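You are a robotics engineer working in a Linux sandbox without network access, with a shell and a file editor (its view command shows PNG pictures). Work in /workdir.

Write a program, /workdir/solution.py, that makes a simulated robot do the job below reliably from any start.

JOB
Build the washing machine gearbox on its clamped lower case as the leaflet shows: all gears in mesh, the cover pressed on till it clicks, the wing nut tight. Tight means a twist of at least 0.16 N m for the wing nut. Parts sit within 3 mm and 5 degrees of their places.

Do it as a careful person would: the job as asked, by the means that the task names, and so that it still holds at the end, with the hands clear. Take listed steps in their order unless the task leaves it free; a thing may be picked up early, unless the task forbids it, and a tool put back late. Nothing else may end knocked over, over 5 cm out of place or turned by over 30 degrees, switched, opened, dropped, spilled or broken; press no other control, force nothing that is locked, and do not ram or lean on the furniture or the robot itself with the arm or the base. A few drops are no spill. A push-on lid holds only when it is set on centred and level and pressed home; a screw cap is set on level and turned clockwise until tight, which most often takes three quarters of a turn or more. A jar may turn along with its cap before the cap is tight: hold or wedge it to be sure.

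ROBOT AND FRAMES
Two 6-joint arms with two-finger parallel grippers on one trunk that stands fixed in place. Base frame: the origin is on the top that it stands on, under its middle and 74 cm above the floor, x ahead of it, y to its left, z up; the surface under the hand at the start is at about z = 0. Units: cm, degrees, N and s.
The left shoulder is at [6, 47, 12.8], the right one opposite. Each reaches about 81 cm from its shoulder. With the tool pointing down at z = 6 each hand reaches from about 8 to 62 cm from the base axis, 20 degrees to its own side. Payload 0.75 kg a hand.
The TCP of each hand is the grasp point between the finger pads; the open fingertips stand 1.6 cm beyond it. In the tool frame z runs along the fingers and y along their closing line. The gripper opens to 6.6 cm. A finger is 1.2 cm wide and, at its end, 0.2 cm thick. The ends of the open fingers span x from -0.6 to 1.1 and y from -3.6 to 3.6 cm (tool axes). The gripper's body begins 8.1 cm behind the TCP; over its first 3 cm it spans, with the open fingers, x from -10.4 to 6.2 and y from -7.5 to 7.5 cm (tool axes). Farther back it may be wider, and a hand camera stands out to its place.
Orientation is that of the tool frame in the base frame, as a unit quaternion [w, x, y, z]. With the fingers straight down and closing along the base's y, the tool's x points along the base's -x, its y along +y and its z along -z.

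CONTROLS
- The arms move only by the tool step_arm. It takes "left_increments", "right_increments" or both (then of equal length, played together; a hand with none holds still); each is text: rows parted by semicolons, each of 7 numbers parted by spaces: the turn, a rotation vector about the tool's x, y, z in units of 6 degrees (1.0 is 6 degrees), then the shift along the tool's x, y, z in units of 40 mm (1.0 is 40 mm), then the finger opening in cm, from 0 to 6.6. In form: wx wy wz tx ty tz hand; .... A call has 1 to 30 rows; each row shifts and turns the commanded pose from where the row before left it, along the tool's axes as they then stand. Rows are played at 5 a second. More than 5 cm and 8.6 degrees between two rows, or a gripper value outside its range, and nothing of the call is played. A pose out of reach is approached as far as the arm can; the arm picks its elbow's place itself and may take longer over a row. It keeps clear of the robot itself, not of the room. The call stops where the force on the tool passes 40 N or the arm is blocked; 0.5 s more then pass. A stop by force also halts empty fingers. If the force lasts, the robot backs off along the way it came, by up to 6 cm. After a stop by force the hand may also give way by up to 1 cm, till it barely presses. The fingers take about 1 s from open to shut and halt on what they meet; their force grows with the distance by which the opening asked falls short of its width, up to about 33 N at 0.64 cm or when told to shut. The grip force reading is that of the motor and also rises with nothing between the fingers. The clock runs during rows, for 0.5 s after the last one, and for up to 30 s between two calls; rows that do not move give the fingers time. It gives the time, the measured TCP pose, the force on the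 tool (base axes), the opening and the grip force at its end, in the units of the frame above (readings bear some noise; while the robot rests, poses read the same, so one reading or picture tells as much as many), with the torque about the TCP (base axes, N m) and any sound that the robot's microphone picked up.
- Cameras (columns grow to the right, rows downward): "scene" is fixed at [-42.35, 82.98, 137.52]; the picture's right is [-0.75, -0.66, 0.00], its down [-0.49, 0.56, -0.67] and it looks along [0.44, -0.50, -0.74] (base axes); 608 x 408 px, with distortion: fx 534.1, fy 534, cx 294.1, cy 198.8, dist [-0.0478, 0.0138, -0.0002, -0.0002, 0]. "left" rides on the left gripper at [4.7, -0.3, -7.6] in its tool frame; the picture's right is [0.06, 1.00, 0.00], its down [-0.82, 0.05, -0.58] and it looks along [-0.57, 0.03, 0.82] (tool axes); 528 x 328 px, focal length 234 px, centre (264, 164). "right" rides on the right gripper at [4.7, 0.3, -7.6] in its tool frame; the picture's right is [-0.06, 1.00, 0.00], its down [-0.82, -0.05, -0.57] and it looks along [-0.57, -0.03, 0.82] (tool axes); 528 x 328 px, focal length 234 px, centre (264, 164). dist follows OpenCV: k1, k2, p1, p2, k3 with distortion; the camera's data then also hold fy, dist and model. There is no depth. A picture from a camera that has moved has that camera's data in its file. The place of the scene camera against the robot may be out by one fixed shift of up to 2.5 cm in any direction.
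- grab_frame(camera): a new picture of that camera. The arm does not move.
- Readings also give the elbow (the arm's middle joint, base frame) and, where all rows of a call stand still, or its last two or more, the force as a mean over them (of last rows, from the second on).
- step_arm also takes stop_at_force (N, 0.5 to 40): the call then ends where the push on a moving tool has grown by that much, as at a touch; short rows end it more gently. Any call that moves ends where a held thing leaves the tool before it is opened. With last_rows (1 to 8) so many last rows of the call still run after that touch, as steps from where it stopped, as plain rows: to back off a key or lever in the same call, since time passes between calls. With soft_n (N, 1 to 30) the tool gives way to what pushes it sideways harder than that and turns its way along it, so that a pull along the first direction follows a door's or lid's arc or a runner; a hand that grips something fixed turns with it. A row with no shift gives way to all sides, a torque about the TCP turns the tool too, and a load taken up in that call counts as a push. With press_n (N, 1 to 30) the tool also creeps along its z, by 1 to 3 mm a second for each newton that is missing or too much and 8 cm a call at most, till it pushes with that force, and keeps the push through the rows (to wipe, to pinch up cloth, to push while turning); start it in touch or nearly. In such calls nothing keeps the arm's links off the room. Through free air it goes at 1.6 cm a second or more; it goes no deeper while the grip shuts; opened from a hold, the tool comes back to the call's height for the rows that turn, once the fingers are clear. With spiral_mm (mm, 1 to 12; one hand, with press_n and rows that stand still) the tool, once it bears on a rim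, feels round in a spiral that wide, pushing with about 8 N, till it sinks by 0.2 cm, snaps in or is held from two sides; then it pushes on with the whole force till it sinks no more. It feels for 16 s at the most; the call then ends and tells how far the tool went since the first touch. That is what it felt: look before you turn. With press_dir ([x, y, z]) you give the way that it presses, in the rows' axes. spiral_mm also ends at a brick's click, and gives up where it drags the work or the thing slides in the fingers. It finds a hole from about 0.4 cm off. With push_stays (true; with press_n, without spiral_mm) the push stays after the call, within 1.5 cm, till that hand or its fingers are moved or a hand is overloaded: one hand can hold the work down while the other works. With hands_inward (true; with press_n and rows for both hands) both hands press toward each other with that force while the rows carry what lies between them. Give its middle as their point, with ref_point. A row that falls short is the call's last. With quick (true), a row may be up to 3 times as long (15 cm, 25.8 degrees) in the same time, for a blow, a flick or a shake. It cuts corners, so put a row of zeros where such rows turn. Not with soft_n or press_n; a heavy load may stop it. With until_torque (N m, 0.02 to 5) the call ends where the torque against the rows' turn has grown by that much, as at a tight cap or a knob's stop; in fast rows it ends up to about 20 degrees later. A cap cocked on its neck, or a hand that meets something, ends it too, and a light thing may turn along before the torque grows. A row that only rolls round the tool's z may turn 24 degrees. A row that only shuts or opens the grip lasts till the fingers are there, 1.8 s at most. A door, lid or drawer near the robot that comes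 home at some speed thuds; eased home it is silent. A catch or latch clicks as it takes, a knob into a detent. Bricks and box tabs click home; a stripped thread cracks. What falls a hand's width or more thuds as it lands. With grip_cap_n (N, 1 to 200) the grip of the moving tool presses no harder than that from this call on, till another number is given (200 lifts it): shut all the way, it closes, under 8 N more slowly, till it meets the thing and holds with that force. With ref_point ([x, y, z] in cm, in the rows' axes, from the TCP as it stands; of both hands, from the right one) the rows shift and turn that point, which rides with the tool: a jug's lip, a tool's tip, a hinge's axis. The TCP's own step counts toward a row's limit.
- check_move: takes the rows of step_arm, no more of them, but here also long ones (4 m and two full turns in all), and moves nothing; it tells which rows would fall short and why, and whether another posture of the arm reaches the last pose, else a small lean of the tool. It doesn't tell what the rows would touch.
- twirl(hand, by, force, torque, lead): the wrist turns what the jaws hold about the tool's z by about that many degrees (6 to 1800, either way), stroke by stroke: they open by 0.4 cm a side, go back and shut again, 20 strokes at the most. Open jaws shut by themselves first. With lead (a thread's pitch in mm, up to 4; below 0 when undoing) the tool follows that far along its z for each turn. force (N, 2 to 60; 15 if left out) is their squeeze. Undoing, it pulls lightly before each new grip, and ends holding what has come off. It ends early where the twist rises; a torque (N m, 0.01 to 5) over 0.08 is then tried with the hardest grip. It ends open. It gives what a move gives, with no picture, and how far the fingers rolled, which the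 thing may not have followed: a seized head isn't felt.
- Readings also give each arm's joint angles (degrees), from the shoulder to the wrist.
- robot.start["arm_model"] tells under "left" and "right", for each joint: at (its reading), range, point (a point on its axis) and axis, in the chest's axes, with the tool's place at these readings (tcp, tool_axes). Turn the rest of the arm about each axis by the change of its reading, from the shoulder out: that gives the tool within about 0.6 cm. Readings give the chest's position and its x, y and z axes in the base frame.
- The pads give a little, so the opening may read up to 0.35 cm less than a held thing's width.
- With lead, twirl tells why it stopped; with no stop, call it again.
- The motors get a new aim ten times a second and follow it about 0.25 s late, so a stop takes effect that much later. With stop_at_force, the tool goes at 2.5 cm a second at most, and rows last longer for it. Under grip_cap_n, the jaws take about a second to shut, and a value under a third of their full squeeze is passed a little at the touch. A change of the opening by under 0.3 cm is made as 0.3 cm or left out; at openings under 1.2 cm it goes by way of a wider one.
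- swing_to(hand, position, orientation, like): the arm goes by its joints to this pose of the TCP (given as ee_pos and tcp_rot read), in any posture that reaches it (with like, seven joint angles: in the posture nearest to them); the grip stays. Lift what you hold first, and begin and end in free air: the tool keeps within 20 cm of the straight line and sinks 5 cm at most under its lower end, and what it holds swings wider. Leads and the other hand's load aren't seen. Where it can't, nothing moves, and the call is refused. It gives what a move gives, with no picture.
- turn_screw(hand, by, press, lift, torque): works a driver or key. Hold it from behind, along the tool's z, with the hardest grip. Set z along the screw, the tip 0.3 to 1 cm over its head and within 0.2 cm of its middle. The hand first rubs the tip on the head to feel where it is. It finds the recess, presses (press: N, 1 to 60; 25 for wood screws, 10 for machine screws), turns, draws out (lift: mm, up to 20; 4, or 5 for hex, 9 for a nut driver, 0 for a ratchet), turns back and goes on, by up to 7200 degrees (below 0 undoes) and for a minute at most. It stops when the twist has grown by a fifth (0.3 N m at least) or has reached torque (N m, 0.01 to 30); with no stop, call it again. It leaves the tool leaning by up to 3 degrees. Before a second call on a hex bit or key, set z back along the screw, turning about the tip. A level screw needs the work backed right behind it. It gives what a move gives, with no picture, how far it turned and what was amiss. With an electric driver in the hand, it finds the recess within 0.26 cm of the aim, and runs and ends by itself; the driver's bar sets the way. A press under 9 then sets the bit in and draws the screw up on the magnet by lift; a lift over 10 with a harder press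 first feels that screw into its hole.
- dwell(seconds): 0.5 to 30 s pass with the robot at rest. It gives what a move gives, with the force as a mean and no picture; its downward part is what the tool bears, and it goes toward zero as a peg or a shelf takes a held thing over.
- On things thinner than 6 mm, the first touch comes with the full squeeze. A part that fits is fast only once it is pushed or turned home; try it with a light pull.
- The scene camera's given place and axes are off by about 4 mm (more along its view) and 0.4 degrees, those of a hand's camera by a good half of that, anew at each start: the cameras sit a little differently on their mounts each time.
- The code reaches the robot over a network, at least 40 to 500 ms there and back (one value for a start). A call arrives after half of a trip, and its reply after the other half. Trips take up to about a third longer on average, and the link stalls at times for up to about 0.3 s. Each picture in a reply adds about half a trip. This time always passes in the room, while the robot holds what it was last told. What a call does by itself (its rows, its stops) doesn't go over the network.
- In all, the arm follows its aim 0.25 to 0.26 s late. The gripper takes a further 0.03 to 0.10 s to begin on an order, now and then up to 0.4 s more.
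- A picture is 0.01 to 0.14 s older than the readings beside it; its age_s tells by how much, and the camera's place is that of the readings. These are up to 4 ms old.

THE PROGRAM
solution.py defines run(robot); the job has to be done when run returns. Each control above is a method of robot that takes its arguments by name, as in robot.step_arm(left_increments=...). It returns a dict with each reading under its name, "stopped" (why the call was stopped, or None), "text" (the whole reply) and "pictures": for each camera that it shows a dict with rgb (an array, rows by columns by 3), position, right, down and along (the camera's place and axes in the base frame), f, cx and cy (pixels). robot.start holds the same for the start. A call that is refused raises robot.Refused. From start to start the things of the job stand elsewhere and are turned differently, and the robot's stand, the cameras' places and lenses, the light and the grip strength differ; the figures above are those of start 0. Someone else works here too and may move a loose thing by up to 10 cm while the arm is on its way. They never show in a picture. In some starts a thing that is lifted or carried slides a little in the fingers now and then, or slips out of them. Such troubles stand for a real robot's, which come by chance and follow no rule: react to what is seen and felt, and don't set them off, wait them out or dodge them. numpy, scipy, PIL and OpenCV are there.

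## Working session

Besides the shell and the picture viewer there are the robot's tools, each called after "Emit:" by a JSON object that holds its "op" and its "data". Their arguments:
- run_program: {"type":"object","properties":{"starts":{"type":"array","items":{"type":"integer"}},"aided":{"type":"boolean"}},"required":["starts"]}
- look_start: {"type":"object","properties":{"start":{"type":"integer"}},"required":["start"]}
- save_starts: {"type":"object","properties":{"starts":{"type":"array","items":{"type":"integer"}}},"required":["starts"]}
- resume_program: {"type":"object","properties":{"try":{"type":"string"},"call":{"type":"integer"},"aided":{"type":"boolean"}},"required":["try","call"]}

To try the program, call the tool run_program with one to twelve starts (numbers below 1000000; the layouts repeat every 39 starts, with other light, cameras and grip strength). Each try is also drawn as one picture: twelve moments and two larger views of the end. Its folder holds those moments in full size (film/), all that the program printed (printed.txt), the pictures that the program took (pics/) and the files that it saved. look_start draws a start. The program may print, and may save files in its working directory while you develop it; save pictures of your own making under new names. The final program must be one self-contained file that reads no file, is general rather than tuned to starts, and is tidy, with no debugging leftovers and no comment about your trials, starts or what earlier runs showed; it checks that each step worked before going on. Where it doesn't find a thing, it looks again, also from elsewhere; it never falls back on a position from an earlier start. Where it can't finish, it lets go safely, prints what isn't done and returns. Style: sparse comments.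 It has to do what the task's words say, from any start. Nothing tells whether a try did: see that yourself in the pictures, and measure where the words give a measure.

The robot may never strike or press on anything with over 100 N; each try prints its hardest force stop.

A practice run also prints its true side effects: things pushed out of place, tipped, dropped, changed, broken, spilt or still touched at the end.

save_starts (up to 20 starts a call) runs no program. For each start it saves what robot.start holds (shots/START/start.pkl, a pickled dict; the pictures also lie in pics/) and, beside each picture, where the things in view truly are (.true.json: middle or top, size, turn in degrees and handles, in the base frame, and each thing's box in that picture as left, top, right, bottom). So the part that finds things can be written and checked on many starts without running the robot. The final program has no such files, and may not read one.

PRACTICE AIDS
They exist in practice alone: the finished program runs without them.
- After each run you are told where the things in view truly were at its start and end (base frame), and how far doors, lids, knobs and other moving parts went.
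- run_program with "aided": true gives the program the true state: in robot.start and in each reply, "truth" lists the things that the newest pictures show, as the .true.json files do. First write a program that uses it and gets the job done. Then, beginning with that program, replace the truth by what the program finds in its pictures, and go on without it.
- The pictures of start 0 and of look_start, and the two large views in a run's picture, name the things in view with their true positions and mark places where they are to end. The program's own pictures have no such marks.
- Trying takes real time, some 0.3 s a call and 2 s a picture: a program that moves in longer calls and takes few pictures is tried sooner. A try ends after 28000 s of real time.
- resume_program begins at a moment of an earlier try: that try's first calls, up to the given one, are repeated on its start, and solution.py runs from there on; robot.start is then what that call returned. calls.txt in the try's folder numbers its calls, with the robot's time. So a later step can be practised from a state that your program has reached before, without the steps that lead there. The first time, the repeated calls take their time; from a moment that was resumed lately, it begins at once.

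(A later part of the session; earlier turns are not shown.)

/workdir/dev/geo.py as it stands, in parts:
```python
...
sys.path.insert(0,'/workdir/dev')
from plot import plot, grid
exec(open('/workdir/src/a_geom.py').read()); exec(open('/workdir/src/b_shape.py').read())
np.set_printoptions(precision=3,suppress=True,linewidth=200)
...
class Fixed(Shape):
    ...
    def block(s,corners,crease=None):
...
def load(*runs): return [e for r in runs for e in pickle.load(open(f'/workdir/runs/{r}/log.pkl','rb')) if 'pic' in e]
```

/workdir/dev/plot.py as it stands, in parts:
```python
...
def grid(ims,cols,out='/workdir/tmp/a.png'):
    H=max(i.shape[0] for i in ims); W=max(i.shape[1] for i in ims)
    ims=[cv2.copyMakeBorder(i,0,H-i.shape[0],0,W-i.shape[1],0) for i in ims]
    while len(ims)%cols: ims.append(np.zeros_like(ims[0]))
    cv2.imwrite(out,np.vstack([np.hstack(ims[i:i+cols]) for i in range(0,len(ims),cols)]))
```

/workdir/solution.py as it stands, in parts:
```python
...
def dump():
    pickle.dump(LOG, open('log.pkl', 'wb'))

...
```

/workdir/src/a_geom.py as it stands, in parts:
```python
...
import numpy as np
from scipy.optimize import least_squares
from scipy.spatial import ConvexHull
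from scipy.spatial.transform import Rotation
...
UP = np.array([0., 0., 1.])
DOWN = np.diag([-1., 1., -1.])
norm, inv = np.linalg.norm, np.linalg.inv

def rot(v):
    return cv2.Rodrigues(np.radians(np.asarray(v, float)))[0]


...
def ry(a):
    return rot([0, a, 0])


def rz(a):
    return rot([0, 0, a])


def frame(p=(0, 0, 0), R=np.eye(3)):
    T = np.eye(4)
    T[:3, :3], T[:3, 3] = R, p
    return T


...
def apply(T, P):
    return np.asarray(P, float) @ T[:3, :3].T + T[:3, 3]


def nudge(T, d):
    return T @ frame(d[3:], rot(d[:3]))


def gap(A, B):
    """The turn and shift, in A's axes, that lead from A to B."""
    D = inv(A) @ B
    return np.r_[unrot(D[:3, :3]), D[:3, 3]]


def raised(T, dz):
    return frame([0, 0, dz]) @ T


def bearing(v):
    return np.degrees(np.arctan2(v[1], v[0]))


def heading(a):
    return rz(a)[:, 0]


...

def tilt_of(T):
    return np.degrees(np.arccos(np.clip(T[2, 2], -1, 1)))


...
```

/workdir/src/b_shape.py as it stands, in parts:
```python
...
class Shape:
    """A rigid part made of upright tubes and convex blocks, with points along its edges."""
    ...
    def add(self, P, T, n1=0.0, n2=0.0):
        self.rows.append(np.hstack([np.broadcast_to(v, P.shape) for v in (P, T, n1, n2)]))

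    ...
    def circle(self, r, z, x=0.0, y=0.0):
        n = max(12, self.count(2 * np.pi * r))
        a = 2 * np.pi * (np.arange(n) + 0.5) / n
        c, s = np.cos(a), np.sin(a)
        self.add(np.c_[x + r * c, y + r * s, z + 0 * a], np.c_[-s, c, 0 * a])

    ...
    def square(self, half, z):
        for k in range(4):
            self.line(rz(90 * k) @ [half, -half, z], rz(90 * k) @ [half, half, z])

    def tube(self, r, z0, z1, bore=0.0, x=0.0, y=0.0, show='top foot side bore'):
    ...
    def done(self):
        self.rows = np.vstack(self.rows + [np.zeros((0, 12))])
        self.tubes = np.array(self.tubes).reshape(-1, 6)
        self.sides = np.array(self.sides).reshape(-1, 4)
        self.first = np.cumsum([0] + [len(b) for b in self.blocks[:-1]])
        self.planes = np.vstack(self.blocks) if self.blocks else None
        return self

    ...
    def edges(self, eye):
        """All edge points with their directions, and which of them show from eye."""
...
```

View /workdir/tmp/a.png

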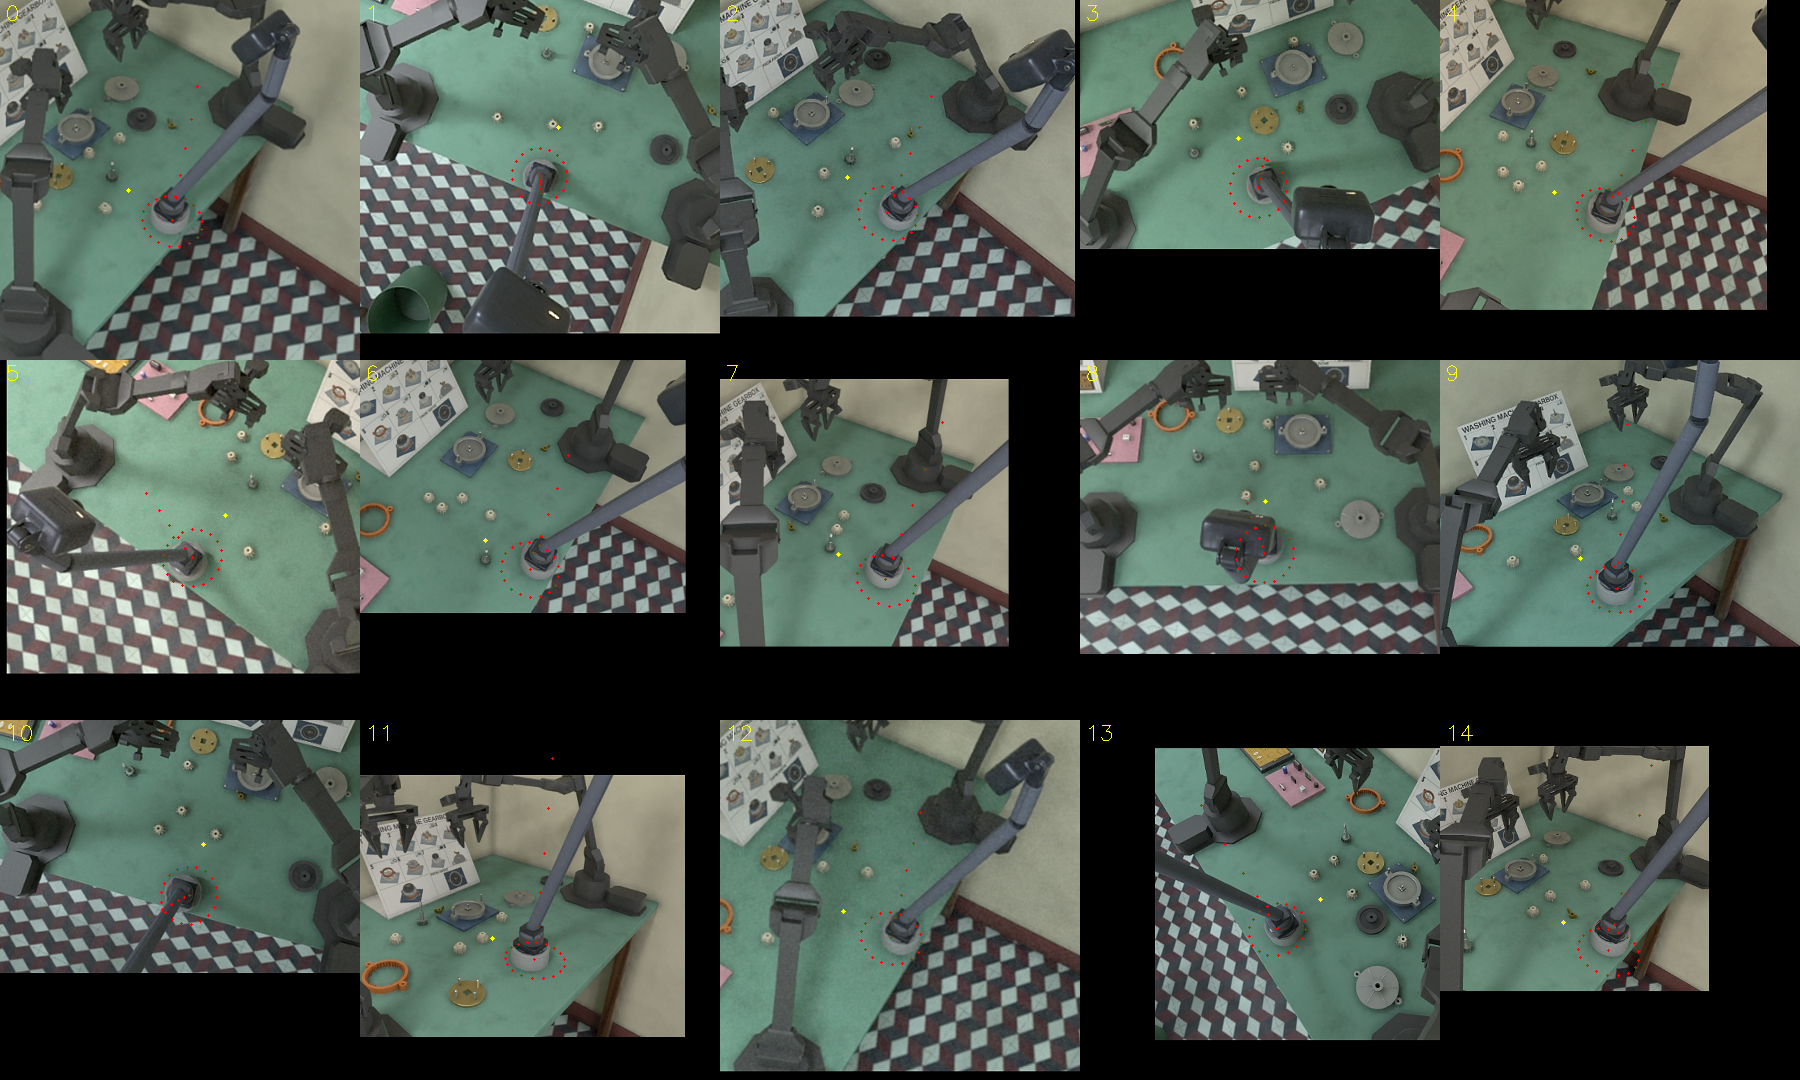

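```bash
cd /workdir && cat > src/c_parts.py <<'EOF'


def box(x, y, z0, z1):
    return [[a, b, z] for a in (x, -x) for b in (y, -y) for z in (z0, z1)]


def add_teeth(s, count, root, tip, root_half, tip_half):
    ridge = [[r, 0, z] for r in (root, tip) for z in (0, 1.6)]
    flanks = [[r, k * w, z] for r, w in ((root, root_half), (tip, tip_half))
              for k in (1, -1) for z in (0.4, 1.2)]
    for k in range(count):
        s.block(np.array(ridge + flanks) @ rz(360 * k / count).T, crease=100)


def case_shape(whole):
    s = Shape()
    s.tube(5.5, 1.4, 2.8, 4.38)
    s.tube(5.5, 1.4, 2.05, show='')
    s.circle(4.38, 2.05)
    s.tube(0.295, 2.67, 3.94)
    if whole:
        s.block(box(8.39, 6.38, -0.1, 0.75), crease=120)
        for k in (1, -1):
            s.tube(0.29, 2.8, 5.33, x=6.3 * k)
            s.block(np.add(box(1.0, 0.895, 0.75, 2.8), [6.2 * k, 0, 0]))
            s.line([7.2 * k, -0.5, 2.8], [7.2 * k, 0.5, 2.8])
            for j in (1, -1):
                s.circle(0.414, 0.96, 7.7 * k, 5.7 * j)
                s.line([5.6 * k, 0.895 * j, 2.8], [6.8 * k, 0.895 * j, 2.8])
    return s.done()


def drive_shape(whole):
    s = Shape(0.12)
    s.tube(0.295, 0.62, 1.89)
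    if whole:
        s.block(box(0.818, 0.818, 0, 0.62), crease=60)
    return s.done()


def carrier_shape(whole):
    s = Shape(0.2)
    s.tube(4.2, 0, 0.78, 1.2, show='top foot side')
    if whole:
        s.square(0.824, 0.78)
        for k in range(4):
            s.block(np.add(box(0.24, 1.3, 0, 0.78), [1.064, 0, 0]) @ rz(90 * k).T)
            s.tube(0.393, 0.78, 3.0, 0, *3.01 * heading(90 * k)[:2])
    return s.done()


def planet_shape(whole):
    s = Shape(0.12)
    s.tube(1.19, 0, 1.6, show='top')
    s.tube(0.885, 1.6, 2.4, 0.4, show='top side bore')
    if whole:
        add_teeth(s, 12, 1.0, 1.69, 0.24, 0.04)
    return s.done()


def sun_shape(whole):
    s = Shape(0.12)
    s.tube(1.2, 0, 1.6, show='top')
    s.tube(0.598, 1.6, 4.55)
    s.tube(0.392, 4.55, 6.8, show='side foot')
    s.tube(0.392, 6.8, 7.8, show='side foot')
    s.tube(0.325, 7.8, 8.0, show='top')
    if whole:
        add_teeth(s, 12, 1.0, 1.71, 0.25, 0.06)
    return s.done()


def ring_shape(whole):
    s = Shape()
    s.tube(5.486, 0, 1.6, 4.774)
    if whole:
        add_teeth(s, 36, 4.82, 4.3, 0.273, 0.097)
        for x in (6.3, -6.3):
            s.tube(0.897, 0, 1.6, 0.418, x)
    return s.done()


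def cover_shape(whole):
    s = Shape(0.2)
    s.tube(5.485, 0, 1.3)
    s.tube(1.397, 1.3, 2.7, 0.619)
    if whole:
        for x in (6.3, -6.3):
            s.tube(0.9, 0, 0.7, 0.417, x)
        for a, y in itertools.product(range(30, 360, 60), (0.1, -0.1)):
            s.line(rz(a) @ [2.5, y, 1.35], rz(a) @ [4.8, y, 1.35])
    return s.done()


def pulley_shape(whole):
    s = Shape(0.2)
    s.tube(4.5, 0, 1.15, 3.385, show='top foot bore')
    s.tube(4.5, 0, 0.6, show='')
    s.circle(3.385, 0.6)
    s.tube(1.49, 0.6, 2.2, 0.412)
    return s.done()


def nut_shape(whole):
    s = Shape(0.12)
    s.tube(0.85, 0, 1.2, 0.42)
    if whole:
        wing = (0.68, 0.08), (1.3, 0.37), (2.05, 1.21), (2.05, 2.19), (1.43, 2.19), (0.68, 1.03)
        for k in (1, -1):
            s.block([[k * x, y, z] for x, z in wing for y in (0.168, -0.168)], crease=70)
    return s.done()


def finger_shape(width):
    """Both fingers in the tool frame; their outlines near the tips are the only edges."""
    s = Shape(0.1)
    blade = [[0.82, 0.04, 1.56], [-0.1, 0.04, 1.56], [0.82, 0.2, 1.56], [-0.1, 0.2, 1.56],
             [2.03, 0.56, -4.05], [1.97, 2.6, -4.05], [-2.83, 0.72, -7.15], [-2.83, 2.8, -7.15],
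             [1.57, 0.8, -7.15], [1.57, 2.9, -7.15]]
    profile = (2.03, -4.05), (2.62, -4.6), (2.77, -4.95), (2.67, -5.45), (2.32, -5.9), (1.87, -6.05)
    knuckle = [[x, y - 0.09 * z, z] for x, z in profile for y in (0.24, 2.03)]
    outline = [[-1.15, 0.31, -1.845], [-0.08, 0.04, 1.53], [0.82, 0.065, 1.57],
               [0.82, 0.2, 1.57], [1.34, 1.32, -1.0]]
    for k in (1, -1):
        a, b, c = ((np.array(v) + [0, width / 2, 0]) * [1, k, 1] for v in (blade, knuckle, outline))
        s.block(a)
        s.block(b)
        for i in (0, 1, 3):
            s.line(c[i], c[i + 1])
    return s.done()
EOF
cat > src/e_arm.py <<'EOF'


# ---------------------------------------------------------------- the arms

class Trouble(Exception):
    """A step did not work."""


class Arm:
    """One arm. Its joints stick and sag, so it is told to go a little beyond where it should."""

    LOW = np.array([-170, -100, 4, -165, 12, -166])
    HIGH = np.array([170, 68, 172, 165, 122, 166])
    STIFF = np.array([75, 460, 400, 135, 65, 18])  # N cm a degree
    # Spread of what the readings miss: joint zeros, the camera's mount, bending, the bench's height.
    SPREAD = np.array([1.5, 1.5, 2, 2.5, 2.5, 3, 0.25, 0.25, 0.25, 0.25, 0.25, 0.25,
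                       0.6, 0.6, 0.6, 0.4, 0.1])

    def __init__(self, robot, name):
        self.robot, self.name = robot, name
        self.inward = 1 if name == 'right' else -1
        self.shoulder = np.array([6, -47 * self.inward, 12.8])
        self.error = np.zeros(len(self.SPREAD))
        self.trail = np.zeros((2, 6))
        self.opening = 6.6
        self.take(robot.start)
        self.aim = None
        self.nominal_mount = inv(self.forward(self.q)) @ camera_frame(robot.start['pictures'][name])

    def take(self, reply):
        self.reply = reply
        self.width = reply[self.name + '_width']
        turn = Rotation.from_quat(np.roll(reply[self.name + '_tcp_rot'], -1))
        self.q = self.inverse(frame(reply[self.name + '_ee_pos'], turn.as_matrix()))

    def forward(self, q):
        upper = rz(q[0]) @ ry(q[1])
        fore = upper @ ry(q[2])
        hand = fore @ rz(q[3]) @ ry(q[4]) @ rz(q[5])
        return frame(self.shoulder + upper @ [5.955, 0, 30] + 30 * fore[:, 2] + 19.97 * hand[:, 2], hand)

    def inverse(self, T):
        wrist = T[:3, 3] - 19.97 * T[:3, 2] - self.shoulder
        waist, d, upper = bearing(wrist), norm(wrist), 30.585
        lift = bearing([wrist[2], norm(wrist[:2])]) - acos((upper ** 2 + d * d - 900) / (2 * upper * d))
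        elbow = acos((d * d - upper ** 2 - 900) / (60 * upper))
        M = (rz(waist) @ ry(lift + elbow)).T @ T[:3, :3]
        return np.array([waist, lift - 11.227, elbow + 11.227,
                         bearing(M[:, 2]), acos(M[2, 2]), bearing(M[2] * [-1, 1, 1])])

    @staticmethod
    def levers(q):
        """How far the upper arm, the forearm and the hand point outward."""
        hand = ry(q[1] + q[2]) @ rz(q[3]) @ ry(q[4])
        return np.sin(np.radians(q[1] + 11.2)), np.sin(np.radians(q[1] + q[2])), hand[0, 2]

    def offsets(self, q, error):
        upper, fore, hand = self.levers(q)
        return error[:6] + [0, error[12] * upper + error[13] * fore, error[14] * fore, 0, error[15] * hand, 0]

    def tool(self, q=None, error=None):
        """Where the tool truly is at these readings."""
        q = self.q if q is None else q
        error = self.error if error is None else error
        return raised(self.forward(q + self.offsets(q, error)), error[16])

    def mount(self, error=None):
        return nudge(frame(), (self.error if error is None else error)[6:12]) @ self.nominal_mount

    def joints(self, T):
        q = self.inverse(raised(T, -self.error[16]))
        return q - self.offsets(q - self.error[:6], self.error)

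    def allows(self, q, spare=0.0):
        return q[2] > 24 + 2 * spare and np.all((q > self.LOW + spare) & (q < self.HIGH - spare))

    def sticking(self, q):
        """Reading less aim, for each joint as it turns backward (row 0) and forward (row 1)."""
        upper, fore, hand = self.levers(q)
        sag = np.array([0, 1.15 * upper + 0.6 * fore + 0.1 * hand, 0.45 * fore + 0.1 * hand, 0, 0.2 * hand, 0])
        grip = np.array([0.17, 0.35, 0.25, 0.15, 0.2, 0.22]) + 0.58 * abs(sag)
        return np.array([sag + grip, sag - grip]) + self.trail

    def give(self, q, force):
        """How far the joints give under a force at the fingertips."""
        tip = apply(self.forward(q), TIP)
        J = np.array([apply(self.forward(q + 0.01 * e), TIP) - tip for e in np.eye(6)]) / np.radians(0.01)
        return J @ force / self.STIFF

    def attitude(self, T):
        R = rz(-bearing(T[:3, 3] - self.shoulder)) @ T[:3, :3] @ DOWN
        return Rotation.from_matrix(R).as_euler('YXZ', degrees=True)

    def pose(self, azimuth, radius, z, attitude=(0, 0, 0)):
        R = rz(azimuth) @ Rotation.from_euler('YXZ', attitude, degrees=True).as_matrix() @ DOWN
        return frame(self.shoulder * [1, 1, 0] + radius * heading(azimuth) + z * UP, R)

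    def line(self, A, B, step):
        """Poses along a straight line, bent outward where it would come near the arm's base."""
        a, b = A[:3, 3] - self.shoulder, B[:3, 3] - self.shoulder
        ea, eb = self.attitude(A), self.attitude(B)
        turn = norm(eb - ea + [0, 0, bearing(b) - bearing(a)])
        n = int(np.ceil(max(norm(b - a) / step, turn / min(7, 5 * step), 0.01)))
        least = min(norm(a[:2]), norm(b[:2]), 32)
        poses = []
        for t in np.arange(1, n + 1) / n:
            p = a + t * (b - a)
            poses.append(self.pose(bearing(p), max(norm(p[:2]), least), p[2] + self.shoulder[2], ea + t * (eb - ea)))
        return poses

    def call(self, control, **options):
        self.take(getattr(self.robot, control)(**options))
        note('call', arm=self.name, control=control, options=options, reply=self.reply, q=self.q, aim=self.aim) #dbg
        if self.reply['stopped'] or 'out of reach' in self.reply['text']:
            print('STOP', self.name, self.reply['stopped'], extra_text(self.reply)) #dbg
            self.aim = None
            raise Trouble('the %s arm stopped: %s' % (self.name, self.reply['stopped'] or 'out of reach'))

    def send(self, rows, **options):
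        for i in range(0, len(rows), 30):
            text = '; '.join(' '.join('%.5f' % v for v in (*row[:3] / 6, *row[3:] / 4, self.opening))
                             for row in rows[i:i + 30])
            self.call('step_arm', **{self.name + '_increments': text}, **options)

    def anchor(self):
        """Rows count from the robot's last aim; where that is unknown, set it to the present pose."""
        if self.aim is None:
            aim = self.forward(self.q - self.sticking(self.q).mean(0))
            try:
                self.call('swing_to', hand=self.name, position=aim[:3, 3].tolist(),
                          orientation=np.roll(Rotation.from_matrix(aim[:3, :3]).as_quat(), 1).tolist())
            except self.robot.Refused:
                aim = self.forward(self.q)
            self.aim = aim

    def follow(self, poses, push=0.0, **options):
        """Go through these true poses, with a downward push in N at each."""
        self.anchor()
        path = [self.joints(T) for T in poses]
        if not all(self.allows(q, -3) for q in path):
            raise Trouble('a pose is beyond the %s arm' % self.name)
        rows, q, run = [], self.q, np.zeros(6)
        for goal, force in zip(path, np.broadcast_to(push, len(path))):
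            back, ahead = self.sticking(goal)
            way = np.clip((goal - q) / 0.08, -1, 1)
            aim = goal - (back + ahead) / 2 + way * (back - ahead) / 2
            moved = np.clip(q, aim + ahead, aim + back) - q
            q, run = q + moved, moved + run * (run * moved > 0)
            T = self.forward(aim + self.give(goal, -force * UP) if force else aim)
            d = gap(self.aim, T)
            n = int(np.ceil(max(norm(d[:3]) / 8.4, norm(d[3:]) / 4.9, 0.01)))
            rows += [np.r_[d[:3], rot(-d[:3] * k / n) @ d[3:]] / n for k in range(n)]
            self.aim = T
        self.send(rows + [np.zeros(6)], **options)
        note('follow', arm=self.name, goal=goal, q=self.q, aim=aim, run=run, push=push, last=moved, trail=self.trail.copy()) #dbg
        return run, self.q - q

    def move(self, *goals, step=3.0, free=True, **options):
        """Straight lines through the goals. In free air, learn how far the joints trail."""
        poses = [self.tool()]
        for goal in goals:
            leg = self.line(poses[-1], goal, step)
            poses += leg + [goal] * int(norm(gap(poses[-1], goal)[3:]) > 3)
        run, miss = self.follow(poses[1:], **options)
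        if free:
            for j in np.flatnonzero(abs(run) > 0.5):
                self.trail[int(run[j] > 0), j] += 0.5 * np.clip(miss[j], -0.5, 0.5)

    def miss(self, goal, point=TIP):
        return apply(self.tool(), point) - apply(goal, point)

    def settle(self, goal, point=TIP, within=0.06):
        for _ in range(4):
            miss = self.miss(goal, point)
            if norm(miss[:2]) < within and abs(miss[2]) < 2 * within:
                break
            self.move(goal)

    def jaws(self, opening, wait=1):
        self.opening = opening
        self.send([np.zeros(6)] * (1 + wait))
EOF
python3 - <<'EOF'
import re
s=open('/workdir/src/a_geom.py').read()
s=s.replace("""def tilt_of(T):
    return np.degrees(np.arccos(np.clip(T[2, 2], -1, 1)))
""","""def acos(x):
    return np.degrees(np.arccos(np.clip(x, -1, 1)))


def tilt_of(T):
    return acos(T[2, 2])
""").replace("from scipy.optimize import least_squares\n","").replace("norm, inv =","TIP = np.array([0.35, 0., 1.56])  # midway between the fingertips, in the tool frame\nnorm, inv =")
s+='''

def camera_frame(picture):
    axes = np.c_[picture['right'], picture['down'], picture['along']]
    return frame(picture['position'], Rotation.from_matrix(axes).as_matrix())
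'''
open('/workdir/src/a_geom.py','w').write(s)
EOF
sed -i 's/^from plot import plot, grid/from plot import plot, grid\nfrom scipy.optimize import least_squares/' dev/geo.py
cat > dev/dbg.py <<'EOF'


import pickle, traceback, time
LOG = []
np.set_printoptions(precision=2, suppress=True, linewidth=200)
def note(tag, **k):
    if 'reply' in k: k['reply'] = {a: b for a, b in k['reply'].items() if a not in ('pictures', 'truth')}
    LOG.append(dict(tag=tag, **k))
def extra_text(r):
    return [l for l in r['text'].split('\n') if not l.startswith(('t:', 'left_', 'right_', 'chest', 'left joints', 'right joints'))]
class Spy:
    def __init__(s, robot): s.robot = robot; s.start = robot.start; s.Refused = robot.Refused; s.n = 0; s.t = 0
    def __getattr__(s, name):
        f = getattr(s.robot, name)
        def g(**k):
            r = f(**k); s.n += 1; s.t = r.get('t', s.t)
            if name == 'grab_frame': note('pic', n=s.n, cam=k['camera'], pic=r['pictures'][k['camera']], truth=r.get('truth'))
            elif extra_text(r) and not r['stopped']: print('   [%d t=%s]' % (s.n, s.t), extra_text(r))
            return r
        return g
_run = run
def run(robot):
    global SPY
    SPY = Spy(robot)
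    note('start', start={k: v for k, v in robot.start.items()})
    t0 = time.time()
    try: _run(SPY)
    except Exception: print(traceback.format_exc())
    finally:
        print('wall %.0f cpu %.0f pics %d' % (time.time() - t0, time.process_time(), sum(e['tag'] == 'pic' for e in LOG)))
        pickle.dump(LOG, open('log.pkl', 'wb'))
EOF
cat > dev/e7.py <<'EOF'


def run(robot):
    L, R = Arm(robot, 'left'), Arm(robot, 'right')
    L.move(L.pose(-10, 36, 24))
    for A in (R, L):
        for az, lean in ((75, 35), (45, 25), (15, 35)):
            T = A.pose(az * A.inward, 41, 33, (-lean, 0, 0))
            A.move(T)
            robot.grab_frame(camera=A.name)
        A.move(A.pose(10 * A.inward, 36, 24))
EOF
cat src/a_geom.py src/e_arm.py dev/e7.py dev/dbg.py > solution.py; python3 - <<'EOF'
import pickle
for s in range(20):
    d=pickle.load(open(f'/workdir/shots/{s}/start.pkl','rb')); print(d['left_ee_pos'],d['right_ee_pos'],end=' | ' if s%2==0 else '\n')
EOF
df -h /workdir | tail -1
```

```text
[34.31, 8.93, 23.26] [30.79, -17.64, 29.37] | [29.64, 19.54, 30.15] [34.76, -6.9, 23.14]
[36.1, 26.62, 26.68] [28.7, -4.32, 27.39] | [29.03, 1.23, 23.07] [30.91, -37.17, 32.13]
[39.67, 46.96, 26.2] [38.1, -39.56, 26.62] | [34.77, 6.81, 23.23] [30.55, -17.98, 28.84]
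[39.6, 47.04, 23.14] [35.79, -29.06, 23.4] | [34.81, 6.63, 23.13] [31.66, -15.95, 27.26]
[32.49, 14.13, 23.26] [34.43, -8.5, 23.18] | [28.96, 1.77, 23.11] [28.96, -33.8, 26.68]
[32.33, 14.56, 23.26] [33.48, -11.63, 23.25] | [30.61, 17.9, 28.27] [33.32, -11.99, 23.24]
[29.0, 1.8, 23.11] [30.42, -28.78, 33.32] | [33.08, 12.72, 27.39] [36.35, -20.69, 23.33]
[34.42, 8.41, 23.18] [31.66, -15.84, 23.31] | [34.65, 7.38, 23.17] [31.51, -16.22, 26.51]
[37.29, 25.96, 23.33] [27.31, -9.75, 27.81] | [34.1, 9.57, 23.19] [34.49, -23.72, 25.67]
[31.91, 15.56, 25.4] [33.26, -12.37, 23.32] | [33.54, 11.35, 23.23] [31.37, -16.49, 28.4]
/dev/vda        252G  1.7G   80G   2% /
```

Emit:
{"op": "run_program", "data": {"starts": [0,2,3,6,8,9,11,15], "aided": true}}

```text
start 0: the program ran to its end; ended at 28 s after 17 calls; force stops 0; side effects: none; picture: runs/009_start0/film.png
truly, at the start (base frame, cm): planet carrier middle [31.4, 9.4, 1.6], turned -66.0 degrees; planet gear middle [29.1, 20.6, 1.2], turned -68.0 degrees; planet gear middle [30.4, -2.4, 1.2], turned -14.0 degrees; planet gear middle [14.5, 9.4, 1.2], turned 40.0 degrees; planet gear middle [27.4, -12.6, 1.2], turned 21.0 degrees; sun gear shaft middle [19.9, -0.1, 4.0], turned -171.0 degrees; ring gear middle [45.6, 26.4, 0.8], turned 55.0 degrees; belt pulley middle [27.4, -23.2, 1.1], turned -93.0 degrees; gearbox cover middle [40.1, -29.2, 1.4], turned -98.0 degrees; wing nut middle [18.8, -27.0, 1.1], turned -15.0 degrees; leaflet middle [62.6, -7.0, 13.3], turned -88.0 degrees; buzzer middle [42.7, 45.5, 1.8], turned -90.0 degrees; white relay middle [37.7, 46.7, 1.9], turned -90.0 degrees
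truly, at the end (base frame, cm): planet carrier middle [31.4, 9.4, 1.6], turned -66.0 degrees; planet gear middle [29.1, 20.6, 1.2], turned -68.0 degrees; planet gear middle [30.4, -2.4, 1.2], turned -14.0 degrees; planet gear middle [14.5, 9.4, 1.2], turned 40.0 degrees; planet gear middle [27.4, -12.6, 1.2], turned 21.0 degrees; sun gear shaft middle [19.9, -0.1, 4.0], turned -171.0 degrees; ring gear middle [45.6, 26.4, 0.8], turned 55.0 degrees; belt pulley middle [27.4, -23.2, 1.1], turned -93.0 degrees; gearbox cover middle [40.1, -29.2, 1.4], turned -98.0 degrees; wing nut middle [18.8, -27.0, 1.1], turned -15.0 degrees; buzzer middle [42.7, 45.5, 1.8], turned -90.0 degrees; white relay middle [37.7, 46.7, 1.9], turned -90.0 degrees; control card middle [42.7, 51.0, 2.5], turned -90.0 degrees; rectifier module middle [37.7, 53.0, 2.1], turned -90.0 degrees; ceramic fuse middle [32.7, 52.5, 2.1], turned -90.0 degrees; pink parts block middle [37.7, 52.5, 1.2], turned -90.0 degrees
wall 27 cpu 1 pics 6

start 2: the program ran to its end; ended at 32 s after 17 calls; force stops 0; side effects: none; picture: runs/009_start2/film.png
truly, at the start (base frame, cm): planet carrier middle [35.6, 18.0, 1.6], turned 169.0 degrees; planet gear middle [22.0, 5.6, 1.2], turned -46.0 degrees; planet gear middle [14.9, 15.3, 1.2], turned 108.0 degrees; planet gear middle [14.8, -17.2, 1.2], turned 92.0 degrees; planet gear middle [47.9, 1.5, 1.2], turned 53.0 degrees; sun gear shaft middle [20.0, -3.1, 4.0], turned 140.0 degrees; ring gear middle [47.7, 32.1, 0.8], turned 162.0 degrees; belt pulley middle [40.8, -39.7, 1.1], turned -130.0 degrees; gearbox cover middle [35.6, -23.0, 1.4], turned 75.0 degrees; wing nut middle [13.6, -23.1, 1.1], turned -51.0 degrees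; white relay middle [37.7, 46.7, 1.9], turned -90.0 degrees; buzzer middle [42.7, 45.5, 1.8], turned -90.0 degrees; control card middle [42.7, 51.0, 2.5], turned -90.0 degrees; ceramic fuse middle [32.7, 52.5, 2.1], turned -90.0 degrees; rectifier module middle [37.7, 53.0, 2.1], turned -90.0 degrees; pink parts block middle [37.7, 52.5, 1.2], turned -90.0 degrees
truly, at the end (base frame, cm): planet carrier middle [35.6, 18.0, 1.6], turned 169.0 degrees; planet gear middle [22.0, 5.6, 1.2], turned -46.0 degrees; planet gear middle [14.9, 15.3, 1.2], turned 108.0 degrees; planet gear middle [14.8, -17.2, 1.2], turned 92.0 degrees; planet gear middle [47.9, 1.5, 1.2], turned 53.0 degrees; sun gear shaft middle [20.0, -3.1, 4.0], turned 140.0 degrees; ring gear middle [47.7, 32.1, 0.8], turned 162.0 degrees; belt pulley middle [40.8, -39.7, 1.1], turned -130.0 degrees; gearbox cover middle [35.6, -23.0, 1.4], turned 75.0 degrees; wing nut middle [13.6, -23.1, 1.1], turned -51.0 degrees; buzzer middle [42.7, 45.5, 1.8], turned -90.0 degrees; white relay middle [37.7, 46.7, 1.9], turned -90.0 degrees; control card middle [42.7, 51.0, 2.5], turned -90.0 degrees; rectifier module middle [37.7, 53.0, 2.1], turned -90.0 degrees; ceramic fuse middle [32.7, 52.5, 2.1], turned -90.0 degrees; pink parts block middle [37.7, 52.5, 1.2], turned -90.0 degrees
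wall 15 cpu 1 pics 6

start 3: the program ran to its end; ended at 30 s after 17 calls; force stops 0; side effects: none; picture: runs/009_start3/film.png
truly, at the start (base frame, cm): planet carrier middle [17.2, -6.9, 1.6], turned 21.0 degrees; planet gear middle [7.4, -10.0, 1.2], turned 127.0 degrees; planet gear middle [27.7, -4.0, 1.2], turned -81.0 degrees; planet gear middle [23.7, 12.5, 1.2], turned 138.0 degrees; planet gear middle [37.0, -24.9, 1.2], turned -138.0 degrees; sun gear shaft middle [15.5, 15.1, 4.0], turned 112.0 degrees; ring gear middle [43.3, 12.5, 0.8], turned -21.0 degrees; belt pulley middle [12.1, -29.1, 1.1], turned -165.0 degrees; gearbox cover middle [32.0, -40.2, 1.4], turned 8.0 degrees; wing nut middle [16.9, -17.8, 1.1], turned 158.0 degrees; buzzer middle [32.7, 30.5, 1.8], turned -90.0 degrees; leaflet middle [53.8, -21.0, 13.3], turned -90.0 degrees; white relay middle [27.7, 31.7, 1.9], turned -90.0 degrees; control card middle [32.7, 36.0, 2.5], turned -90.0 degrees; pink parts block middle [27.7, 37.5, 1.2], turned -90.0 degrees
truly, at the end (base frame, cm): planet carrier middle [17.2, -6.9, 1.6], turned 21.0 degrees; planet gear middle [7.4, -10.0, 1.2], turned 127.0 degrees; planet gear middle [27.7, -4.0, 1.2], turned -81.0 degrees; planet gear middle [23.7, 12.5, 1.2], turned 138.0 degrees; planet gear middle [37.0, -24.9, 1.2], turned -138.0 degrees; sun gear shaft middle [15.5, 15.1, 4.0], turned 112.0 degrees; ring gear middle [43.3, 12.5, 0.8], turned -21.0 degrees; belt pulley middle [12.1, -29.1, 1.1], turned -165.0 degrees; gearbox cover middle [32.0, -40.2, 1.4], turned 8.0 degrees; wing nut middle [16.9, -17.8, 1.1], turned 158.0 degrees; black film capacitor middle [32.7, 43.0, 2.5], turned -90.0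 degrees; control card middle [32.7, 36.0, 2.5], turned -90.0 degrees; blue can capacitor middle [27.7, 43.7, 2.4], turned -90.0 degrees; buzzer middle [32.7, 30.5, 1.8], turned -90.0 degrees; rectifier module middle [27.7, 38.0, 2.1], turned -90.0 degrees; pink parts block middle [27.7, 37.5, 1.2], turned -90.0 degrees
wall 28 cpu 1 pics 6

start 6: the program ran to its end; ended at 29 s after 17 calls; force stops 0; side effects: none; picture: runs/009_start6/film.png
truly, at the start (base frame, cm): planet carrier middle [22.7, -28.2, 1.6], turned 107.0 degrees; planet gear middle [29.7, -4.5, 1.2], turned 104.0 degrees; planet gear middle [32.7, 1.9, 1.2], turned -176.0 degrees; planet gear middle [38.3, 1.4, 1.2], turned -154.0 degrees; planet gear middle [19.1, -4.5, 1.2], turned -92.0 degrees; sun gear shaft middle [12.3, 8.3, 4.0], turned 168.0 degrees; ring gear middle [47.4, 17.6, 0.8], turned 70.0 degrees; belt pulley middle [26.0, -57.7, 1.1], turned -99.0 degrees; gearbox cover middle [40.1, -42.7, 1.4], turned -73.0 degrees; wing nut middle [18.3, -37.6, 1.1], turned 61.0 degrees; blue can capacitor middle [37.7, 43.7, 2.4], turned -90.0 degrees; black film capacitor middle [42.7, 43.0, 2.5], turned -90.0 degrees; rectifier module middle [37.7, 38.0, 2.1], turned -90.0 degrees; control card middle [42.7, 36.0, 2.5], turned -90.0 degrees; ceramic fuse middle [32.7, 37.5, 2.1], turned -90.0 degrees; pink parts block middle [37.7, 37.5, 1.2], turned -90.0 degrees
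truly, at the end (base frame, cm): planet carrier middle [22.7, -28.2, 1.6], turned 107.0 degrees; planet gear middle [29.7, -4.5, 1.2], turned 104.0 degrees; planet gear middle [32.7, 1.9, 1.2], turned -176.0 degrees; planet gear middle [38.3, 1.4, 1.2], turned -154.0 degrees; planet gear middle [19.1, -4.5, 1.2], turned -92.0 degrees; sun gear shaft middle [12.3, 8.3, 4.0], turned 168.0 degrees; ring gear middle [47.4, 17.6, 0.8], turned 70.0 degrees; belt pulley middle [26.0, -57.7, 1.1], turned -99.0 degrees; gearbox cover middle [40.1, -42.7, 1.4], turned -73.0 degrees; wing nut middle [18.3, -37.6, 1.1], turned 61.0 degrees; control card middle [42.7, 36.0, 2.5], turned -90.0 degrees; rectifier module middle [37.7, 38.0, 2.1], turned -90.0 degrees; ceramic fuse middle [32.7, 37.5, 2.1], turned -90.0 degrees; pink parts block middle [37.7, 37.5, 1.2], turned -90.0 degrees; white relay middle [37.7, 31.7, 1.9], turned -90.0 degrees; buzzer middle [42.7, 30.5, 1.8], turned -90.0 degrees
wall 27 cpu 1 pics 6

start 8: the program ran to its end; ended at 30 s after 17 calls; force stops 0; side effects: none; picture: runs/009_start8/film.png
truly, at the start (base frame, cm): planet carrier middle [38.7, 11.3, 1.6], turned 0.0 degrees; planet gear middle [37.2, -0.6, 1.2], turned -177.0 degrees; planet gear middle [23.6, 3.1, 1.2], turned -27.0 degrees; planet gear middle [17.8, -15.9, 1.2], turned 152.0 degrees; planet gear middle [14.5, 5.4, 1.2], turned -114.0 degrees; sun gear shaft middle [26.5, 20.1, 4.0], turned -128.0 degrees; ring gear middle [40.7, 29.1, 0.8], turned 88.0 degrees; belt pulley middle [24.7, -52.7, 1.1], turned 47.0 degrees; gearbox cover middle [6.9, -26.7, 1.4], turned -80.0 degrees; wing nut middle [43.1, -30.0, 1.1], turned 130.0 degrees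; leaflet middle [58.8, -11.0, 13.3], turned -90.0 degrees; buzzer middle [37.7, 40.5, 1.8], turned -90.0 degrees; white relay middle [32.7, 41.7, 1.9], turned -90.0 degrees; control card middle [37.7, 46.0, 2.5], turned -90.0 degrees; pink parts block middle [32.7, 47.5, 1.2], turned -90.0 degrees; blue can capacitor middle [32.7, 53.7, 2.4], turned -90.0 degrees
truly, at the end (base frame, cm): planet carrier middle [38.7, 11.3, 1.6], turned 0.0 degrees; planet gear middle [37.2, -0.6, 1.2], turned -177.0 degrees; planet gear middle [23.6, 3.1, 1.2], turned -27.0 degrees; planet gear middle [17.8, -15.9, 1.2], turned 152.0 degrees; planet gear middle [14.5, 5.4, 1.2], turned -114.0 degrees; sun gear shaft middle [26.5, 20.1, 4.0], turned -128.0 degrees; ring gear middle [40.7, 29.1, 0.8], turned 88.0 degrees; belt pulley middle [24.7, -52.7, 1.1], turned 47.0 degrees; gearbox cover middle [6.9, -26.7, 1.4], turned -80.0 degrees; wing nut middle [43.1, -30.0, 1.1], turned 130.0 degrees; buzzer middle [37.7, 40.5, 1.8], turned -90.0 degrees; control card middle [37.7, 46.0, 2.5], turned -90.0 degrees; white relay middle [32.7, 41.7, 1.9], turned -90.0 degrees; rectifier module middle [32.7, 48.0, 2.1], turned -90.0 degrees; black film capacitor middle [37.7, 53.0, 2.5], turned -90.0 degrees; pink parts block middle [32.7, 47.5, 1.2], turned -90.0 degrees
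wall 14 cpu 1 pics 6

start 9: the program ran to its end; ended at 29 s after 17 calls; force stops 0; side effects: none; picture: runs/009_start9/film.png
truly, at the start (base frame, cm): planet carrier middle [28.1, -6.7, 1.6], turned -142.0 degrees; planet gear middle [26.9, -33.9, 1.2], turned -79.0 degrees; planet gear middle [19.1, -29.7, 1.2], turned 39.0 degrees; planet gear middle [26.1, 14.8, 1.2], turned -125.0 degrees; planet gear middle [17.5, -1.4, 1.2], turned 30.0 degrees; sun gear shaft middle [21.3, -20.3, 4.0], turned -161.0 degrees; ring gear middle [42.2, 18.0, 0.8], turned 165.0 degrees; belt pulley middle [30.6, -57.2, 1.1], turned 95.0 degrees; gearbox cover middle [36.8, -39.5, 1.4], turned -94.0 degrees; wing nut middle [9.3, -31.6, 1.1], turned 170.0 degrees; leaflet middle [57.7, -13.7, 13.3], turned -90.0 degrees; buzzer middle [37.7, 30.5, 1.8], turned -90.0 degrees; white relay middle [32.7, 31.7, 1.9], turned -90.0 degrees; control card middle [37.7, 36.0, 2.5], turned -90.0 degrees; rectifier module middle [32.7, 38.0, 2.1], turned -90.0 degrees; pink parts block middle [32.7, 37.5, 1.2], turned -90.0 degrees
truly, at the end (base frame, cm): planet carrier middle [28.1, -6.7, 1.6], turned -142.0 degrees; planet gear middle [26.9, -33.9, 1.2], turned -79.0 degrees; planet gear middle [19.1, -29.7, 1.2], turned 39.0 degrees; planet gear middle [26.1, 14.8, 1.2], turned -125.0 degrees; planet gear middle [17.5, -1.4, 1.2], turned 30.0 degrees; sun gear shaft middle [21.3, -20.3, 4.0], turned -161.0 degrees; ring gear middle [42.2, 18.0, 0.8], turned 165.0 degrees; belt pulley middle [30.6, -57.2, 1.1], turned 95.0 degrees; gearbox cover middle [36.8, -39.5, 1.4], turned -94.0 degrees; wing nut middle [9.3, -31.6, 1.1], turned 170.0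 degrees; control card middle [37.7, 36.0, 2.5], turned -90.0 degrees; rectifier module middle [32.7, 38.0, 2.1], turned -90.0 degrees; buzzer middle [37.7, 30.5, 1.8], turned -90.0 degrees; white relay middle [32.7, 31.7, 1.9], turned -90.0 degrees; pink parts block middle [32.7, 37.5, 1.2], turned -90.0 degrees; ceramic fuse middle [27.7, 37.5, 2.1], turned -90.0 degrees
wall 14 cpu 1 pics 6

start 11: the program ran to its end; ended at 27 s after 17 calls; force stops 0; side effects: none; picture: runs/009_start11/film.png
truly, at the start (base frame, cm): planet carrier middle [2.7, 20.6, 1.6], turned 170.0 degrees; planet gear middle [33.2, 19.1, 1.2], turned 94.0 degrees; planet gear middle [18.7, -11.2, 1.2], turned 22.0 degrees; planet gear middle [15.2, 1.7, 1.2], turned 74.0 degrees; planet gear middle [16.3, 9.8, 1.2], turned -100.0 degrees; sun gear shaft middle [35.6, 7.6, 4.0], turned -29.0 degrees; ring gear middle [21.4, 30.1, 0.8], turned 7.0 degrees; belt pulley middle [23.1, -48.1, 1.1], turned 120.0 degrees; gearbox cover middle [23.2, -26.5, 1.4], turned 104.0 degrees; wing nut middle [37.2, -0.8, 1.1], turned 87.0 degrees; leaflet middle [54.5, -7.8, 13.3], turned -92.0 degrees; buzzer middle [32.7, 45.5, 1.8], turned -90.0 degrees; white relay middle [27.7, 46.7, 1.9], turned -90.0 degrees; control card middle [32.7, 51.0, 2.5], turned -90.0 degrees; rectifier module middle [27.7, 53.0, 2.1], turned -90.0 degrees; ceramic fuse middle [22.7, 52.5, 2.1], turned -90.0 degrees
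truly, at the end (base frame, cm): planet carrier middle [2.7, 20.6, 1.6], turned 170.0 degrees; planet gear middle [33.2, 19.1, 1.2], turned 94.0 degrees; planet gear middle [18.7, -11.2, 1.2], turned 22.0 degrees; planet gear middle [15.2, 1.7, 1.2], turned 74.0 degrees; planet gear middle [16.3, 9.8, 1.2], turned -100.0 degrees; sun gear shaft middle [35.6, 7.6, 4.0], turned -29.0 degrees; ring gear middle [21.4, 30.1, 0.8], turned 7.0 degrees; belt pulley middle [23.1, -48.1, 1.1], turned 120.0 degrees; gearbox cover middle [23.2, -26.5, 1.4], turned 104.0 degrees; wing nut middle [37.2, -0.8, 1.1], turned 87.0 degrees; buzzer middle [32.7, 45.5, 1.8], turned -90.0 degrees; control card middle [32.7, 51.0, 2.5], turned -90.0 degrees; white relay middle [27.7, 46.7, 1.9], turned -90.0 degrees; rectifier module middle [27.7, 53.0, 2.1], turned -90.0 degrees; pink parts block middle [27.7, 52.5, 1.2], turned -90.0 degrees; ceramic fuse middle [22.7, 52.5, 2.1], turned -90.0 degrees
wall 26 cpu 1 pics 6

start 15: the program ran to its end; ended at 28 s after 17 calls; force stops 0; side effects: none; picture: runs/009_start15/film.png
truly, at the start (base frame, cm): planet carrier middle [45.8, -0.4, 1.6], turned 0.0 degrees; planet gear middle [30.4, -9.6, 1.2], turned -144.0 degrees; planet gear middle [17.0, 0.6, 1.2], turned 42.0 degrees; planet gear middle [29.0, -29.0, 1.2], turned -64.0 degrees; planet gear middle [32.7, 8.5, 1.2], turned 151.0 degrees; sun gear shaft middle [30.8, 1.1, 4.0], turned 29.0 degrees; ring gear middle [57.4, 16.3, 0.8], turned 25.0 degrees; belt pulley middle [18.7, -31.5, 1.1], turned 2.0 degrees; gearbox cover middle [41.0, -39.5, 1.4], turned -97.0 degrees; wing nut middle [22.7, -20.4, 1.1], turned 176.0 degrees; leaflet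 middle [63.0, -15.0, 13.3], turned -94.0 degrees; buzzer middle [42.7, 35.5, 1.8], turned -90.0 degrees; white relay middle [37.7, 36.7, 1.9], turned -90.0 degrees; control card middle [42.7, 41.0, 2.5], turned -90.0 degrees; ceramic fuse middle [32.7, 42.5, 2.1], turned -90.0 degrees; rectifier module middle [37.7, 43.0, 2.1], turned -90.0 degrees
truly, at the end (base frame, cm): planet carrier middle [45.8, -0.4, 1.6], turned 0.0 degrees; planet gear middle [30.4, -9.6, 1.2], turned -144.0 degrees; planet gear middle [17.0, 0.6, 1.2], turned 42.0 degrees; planet gear middle [29.0, -29.0, 1.2], turned -64.0 degrees; planet gear middle [32.7, 8.5, 1.2], turned 151.0 degrees; sun gear shaft middle [30.8, 1.1, 4.0], turned 29.0 degrees; ring gear middle [57.4, 16.3, 0.8], turned 25.0 degrees; belt pulley middle [18.7, -31.5, 1.1], turned 2.0 degrees; gearbox cover middle [41.0, -39.5, 1.4], turned -97.0 degrees; wing nut middle [22.7, -20.4, 1.1], turned 176.0 degrees; control card middle [42.7, 41.0, 2.5], turned -90.0 degrees; rectifier module middle [37.7, 43.0, 2.1], turned -90.0 degrees; black film capacitor middle [42.7, 48.0, 2.5], turned -90.0 degrees; white relay middle [37.7, 36.7, 1.9], turned -90.0 degrees; buzzer middle [42.7, 35.5, 1.8], turned -90.0 degrees; blue can capacitor middle [37.7, 48.7, 2.4], turned -90.0 degrees
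wall 13 cpu 1 pics 6
```

```bash
cd /workdir && cat > tmp/h1.py <<'EOF'
import sys,glob; sys.path.insert(0,'dev')
from geo import *
ims=[]
for s in (2,9,11):
    for e in pickle.load(open(f'runs/009_start{s}/log.pkl','rb')):
        if e['tag']=='pic': ims.append(e['pic']['rgb'][::-1,::-1,::-1].copy())
grid(ims,3)
EOF
python3 tmp/h1.py
```

```text
(no output)
```

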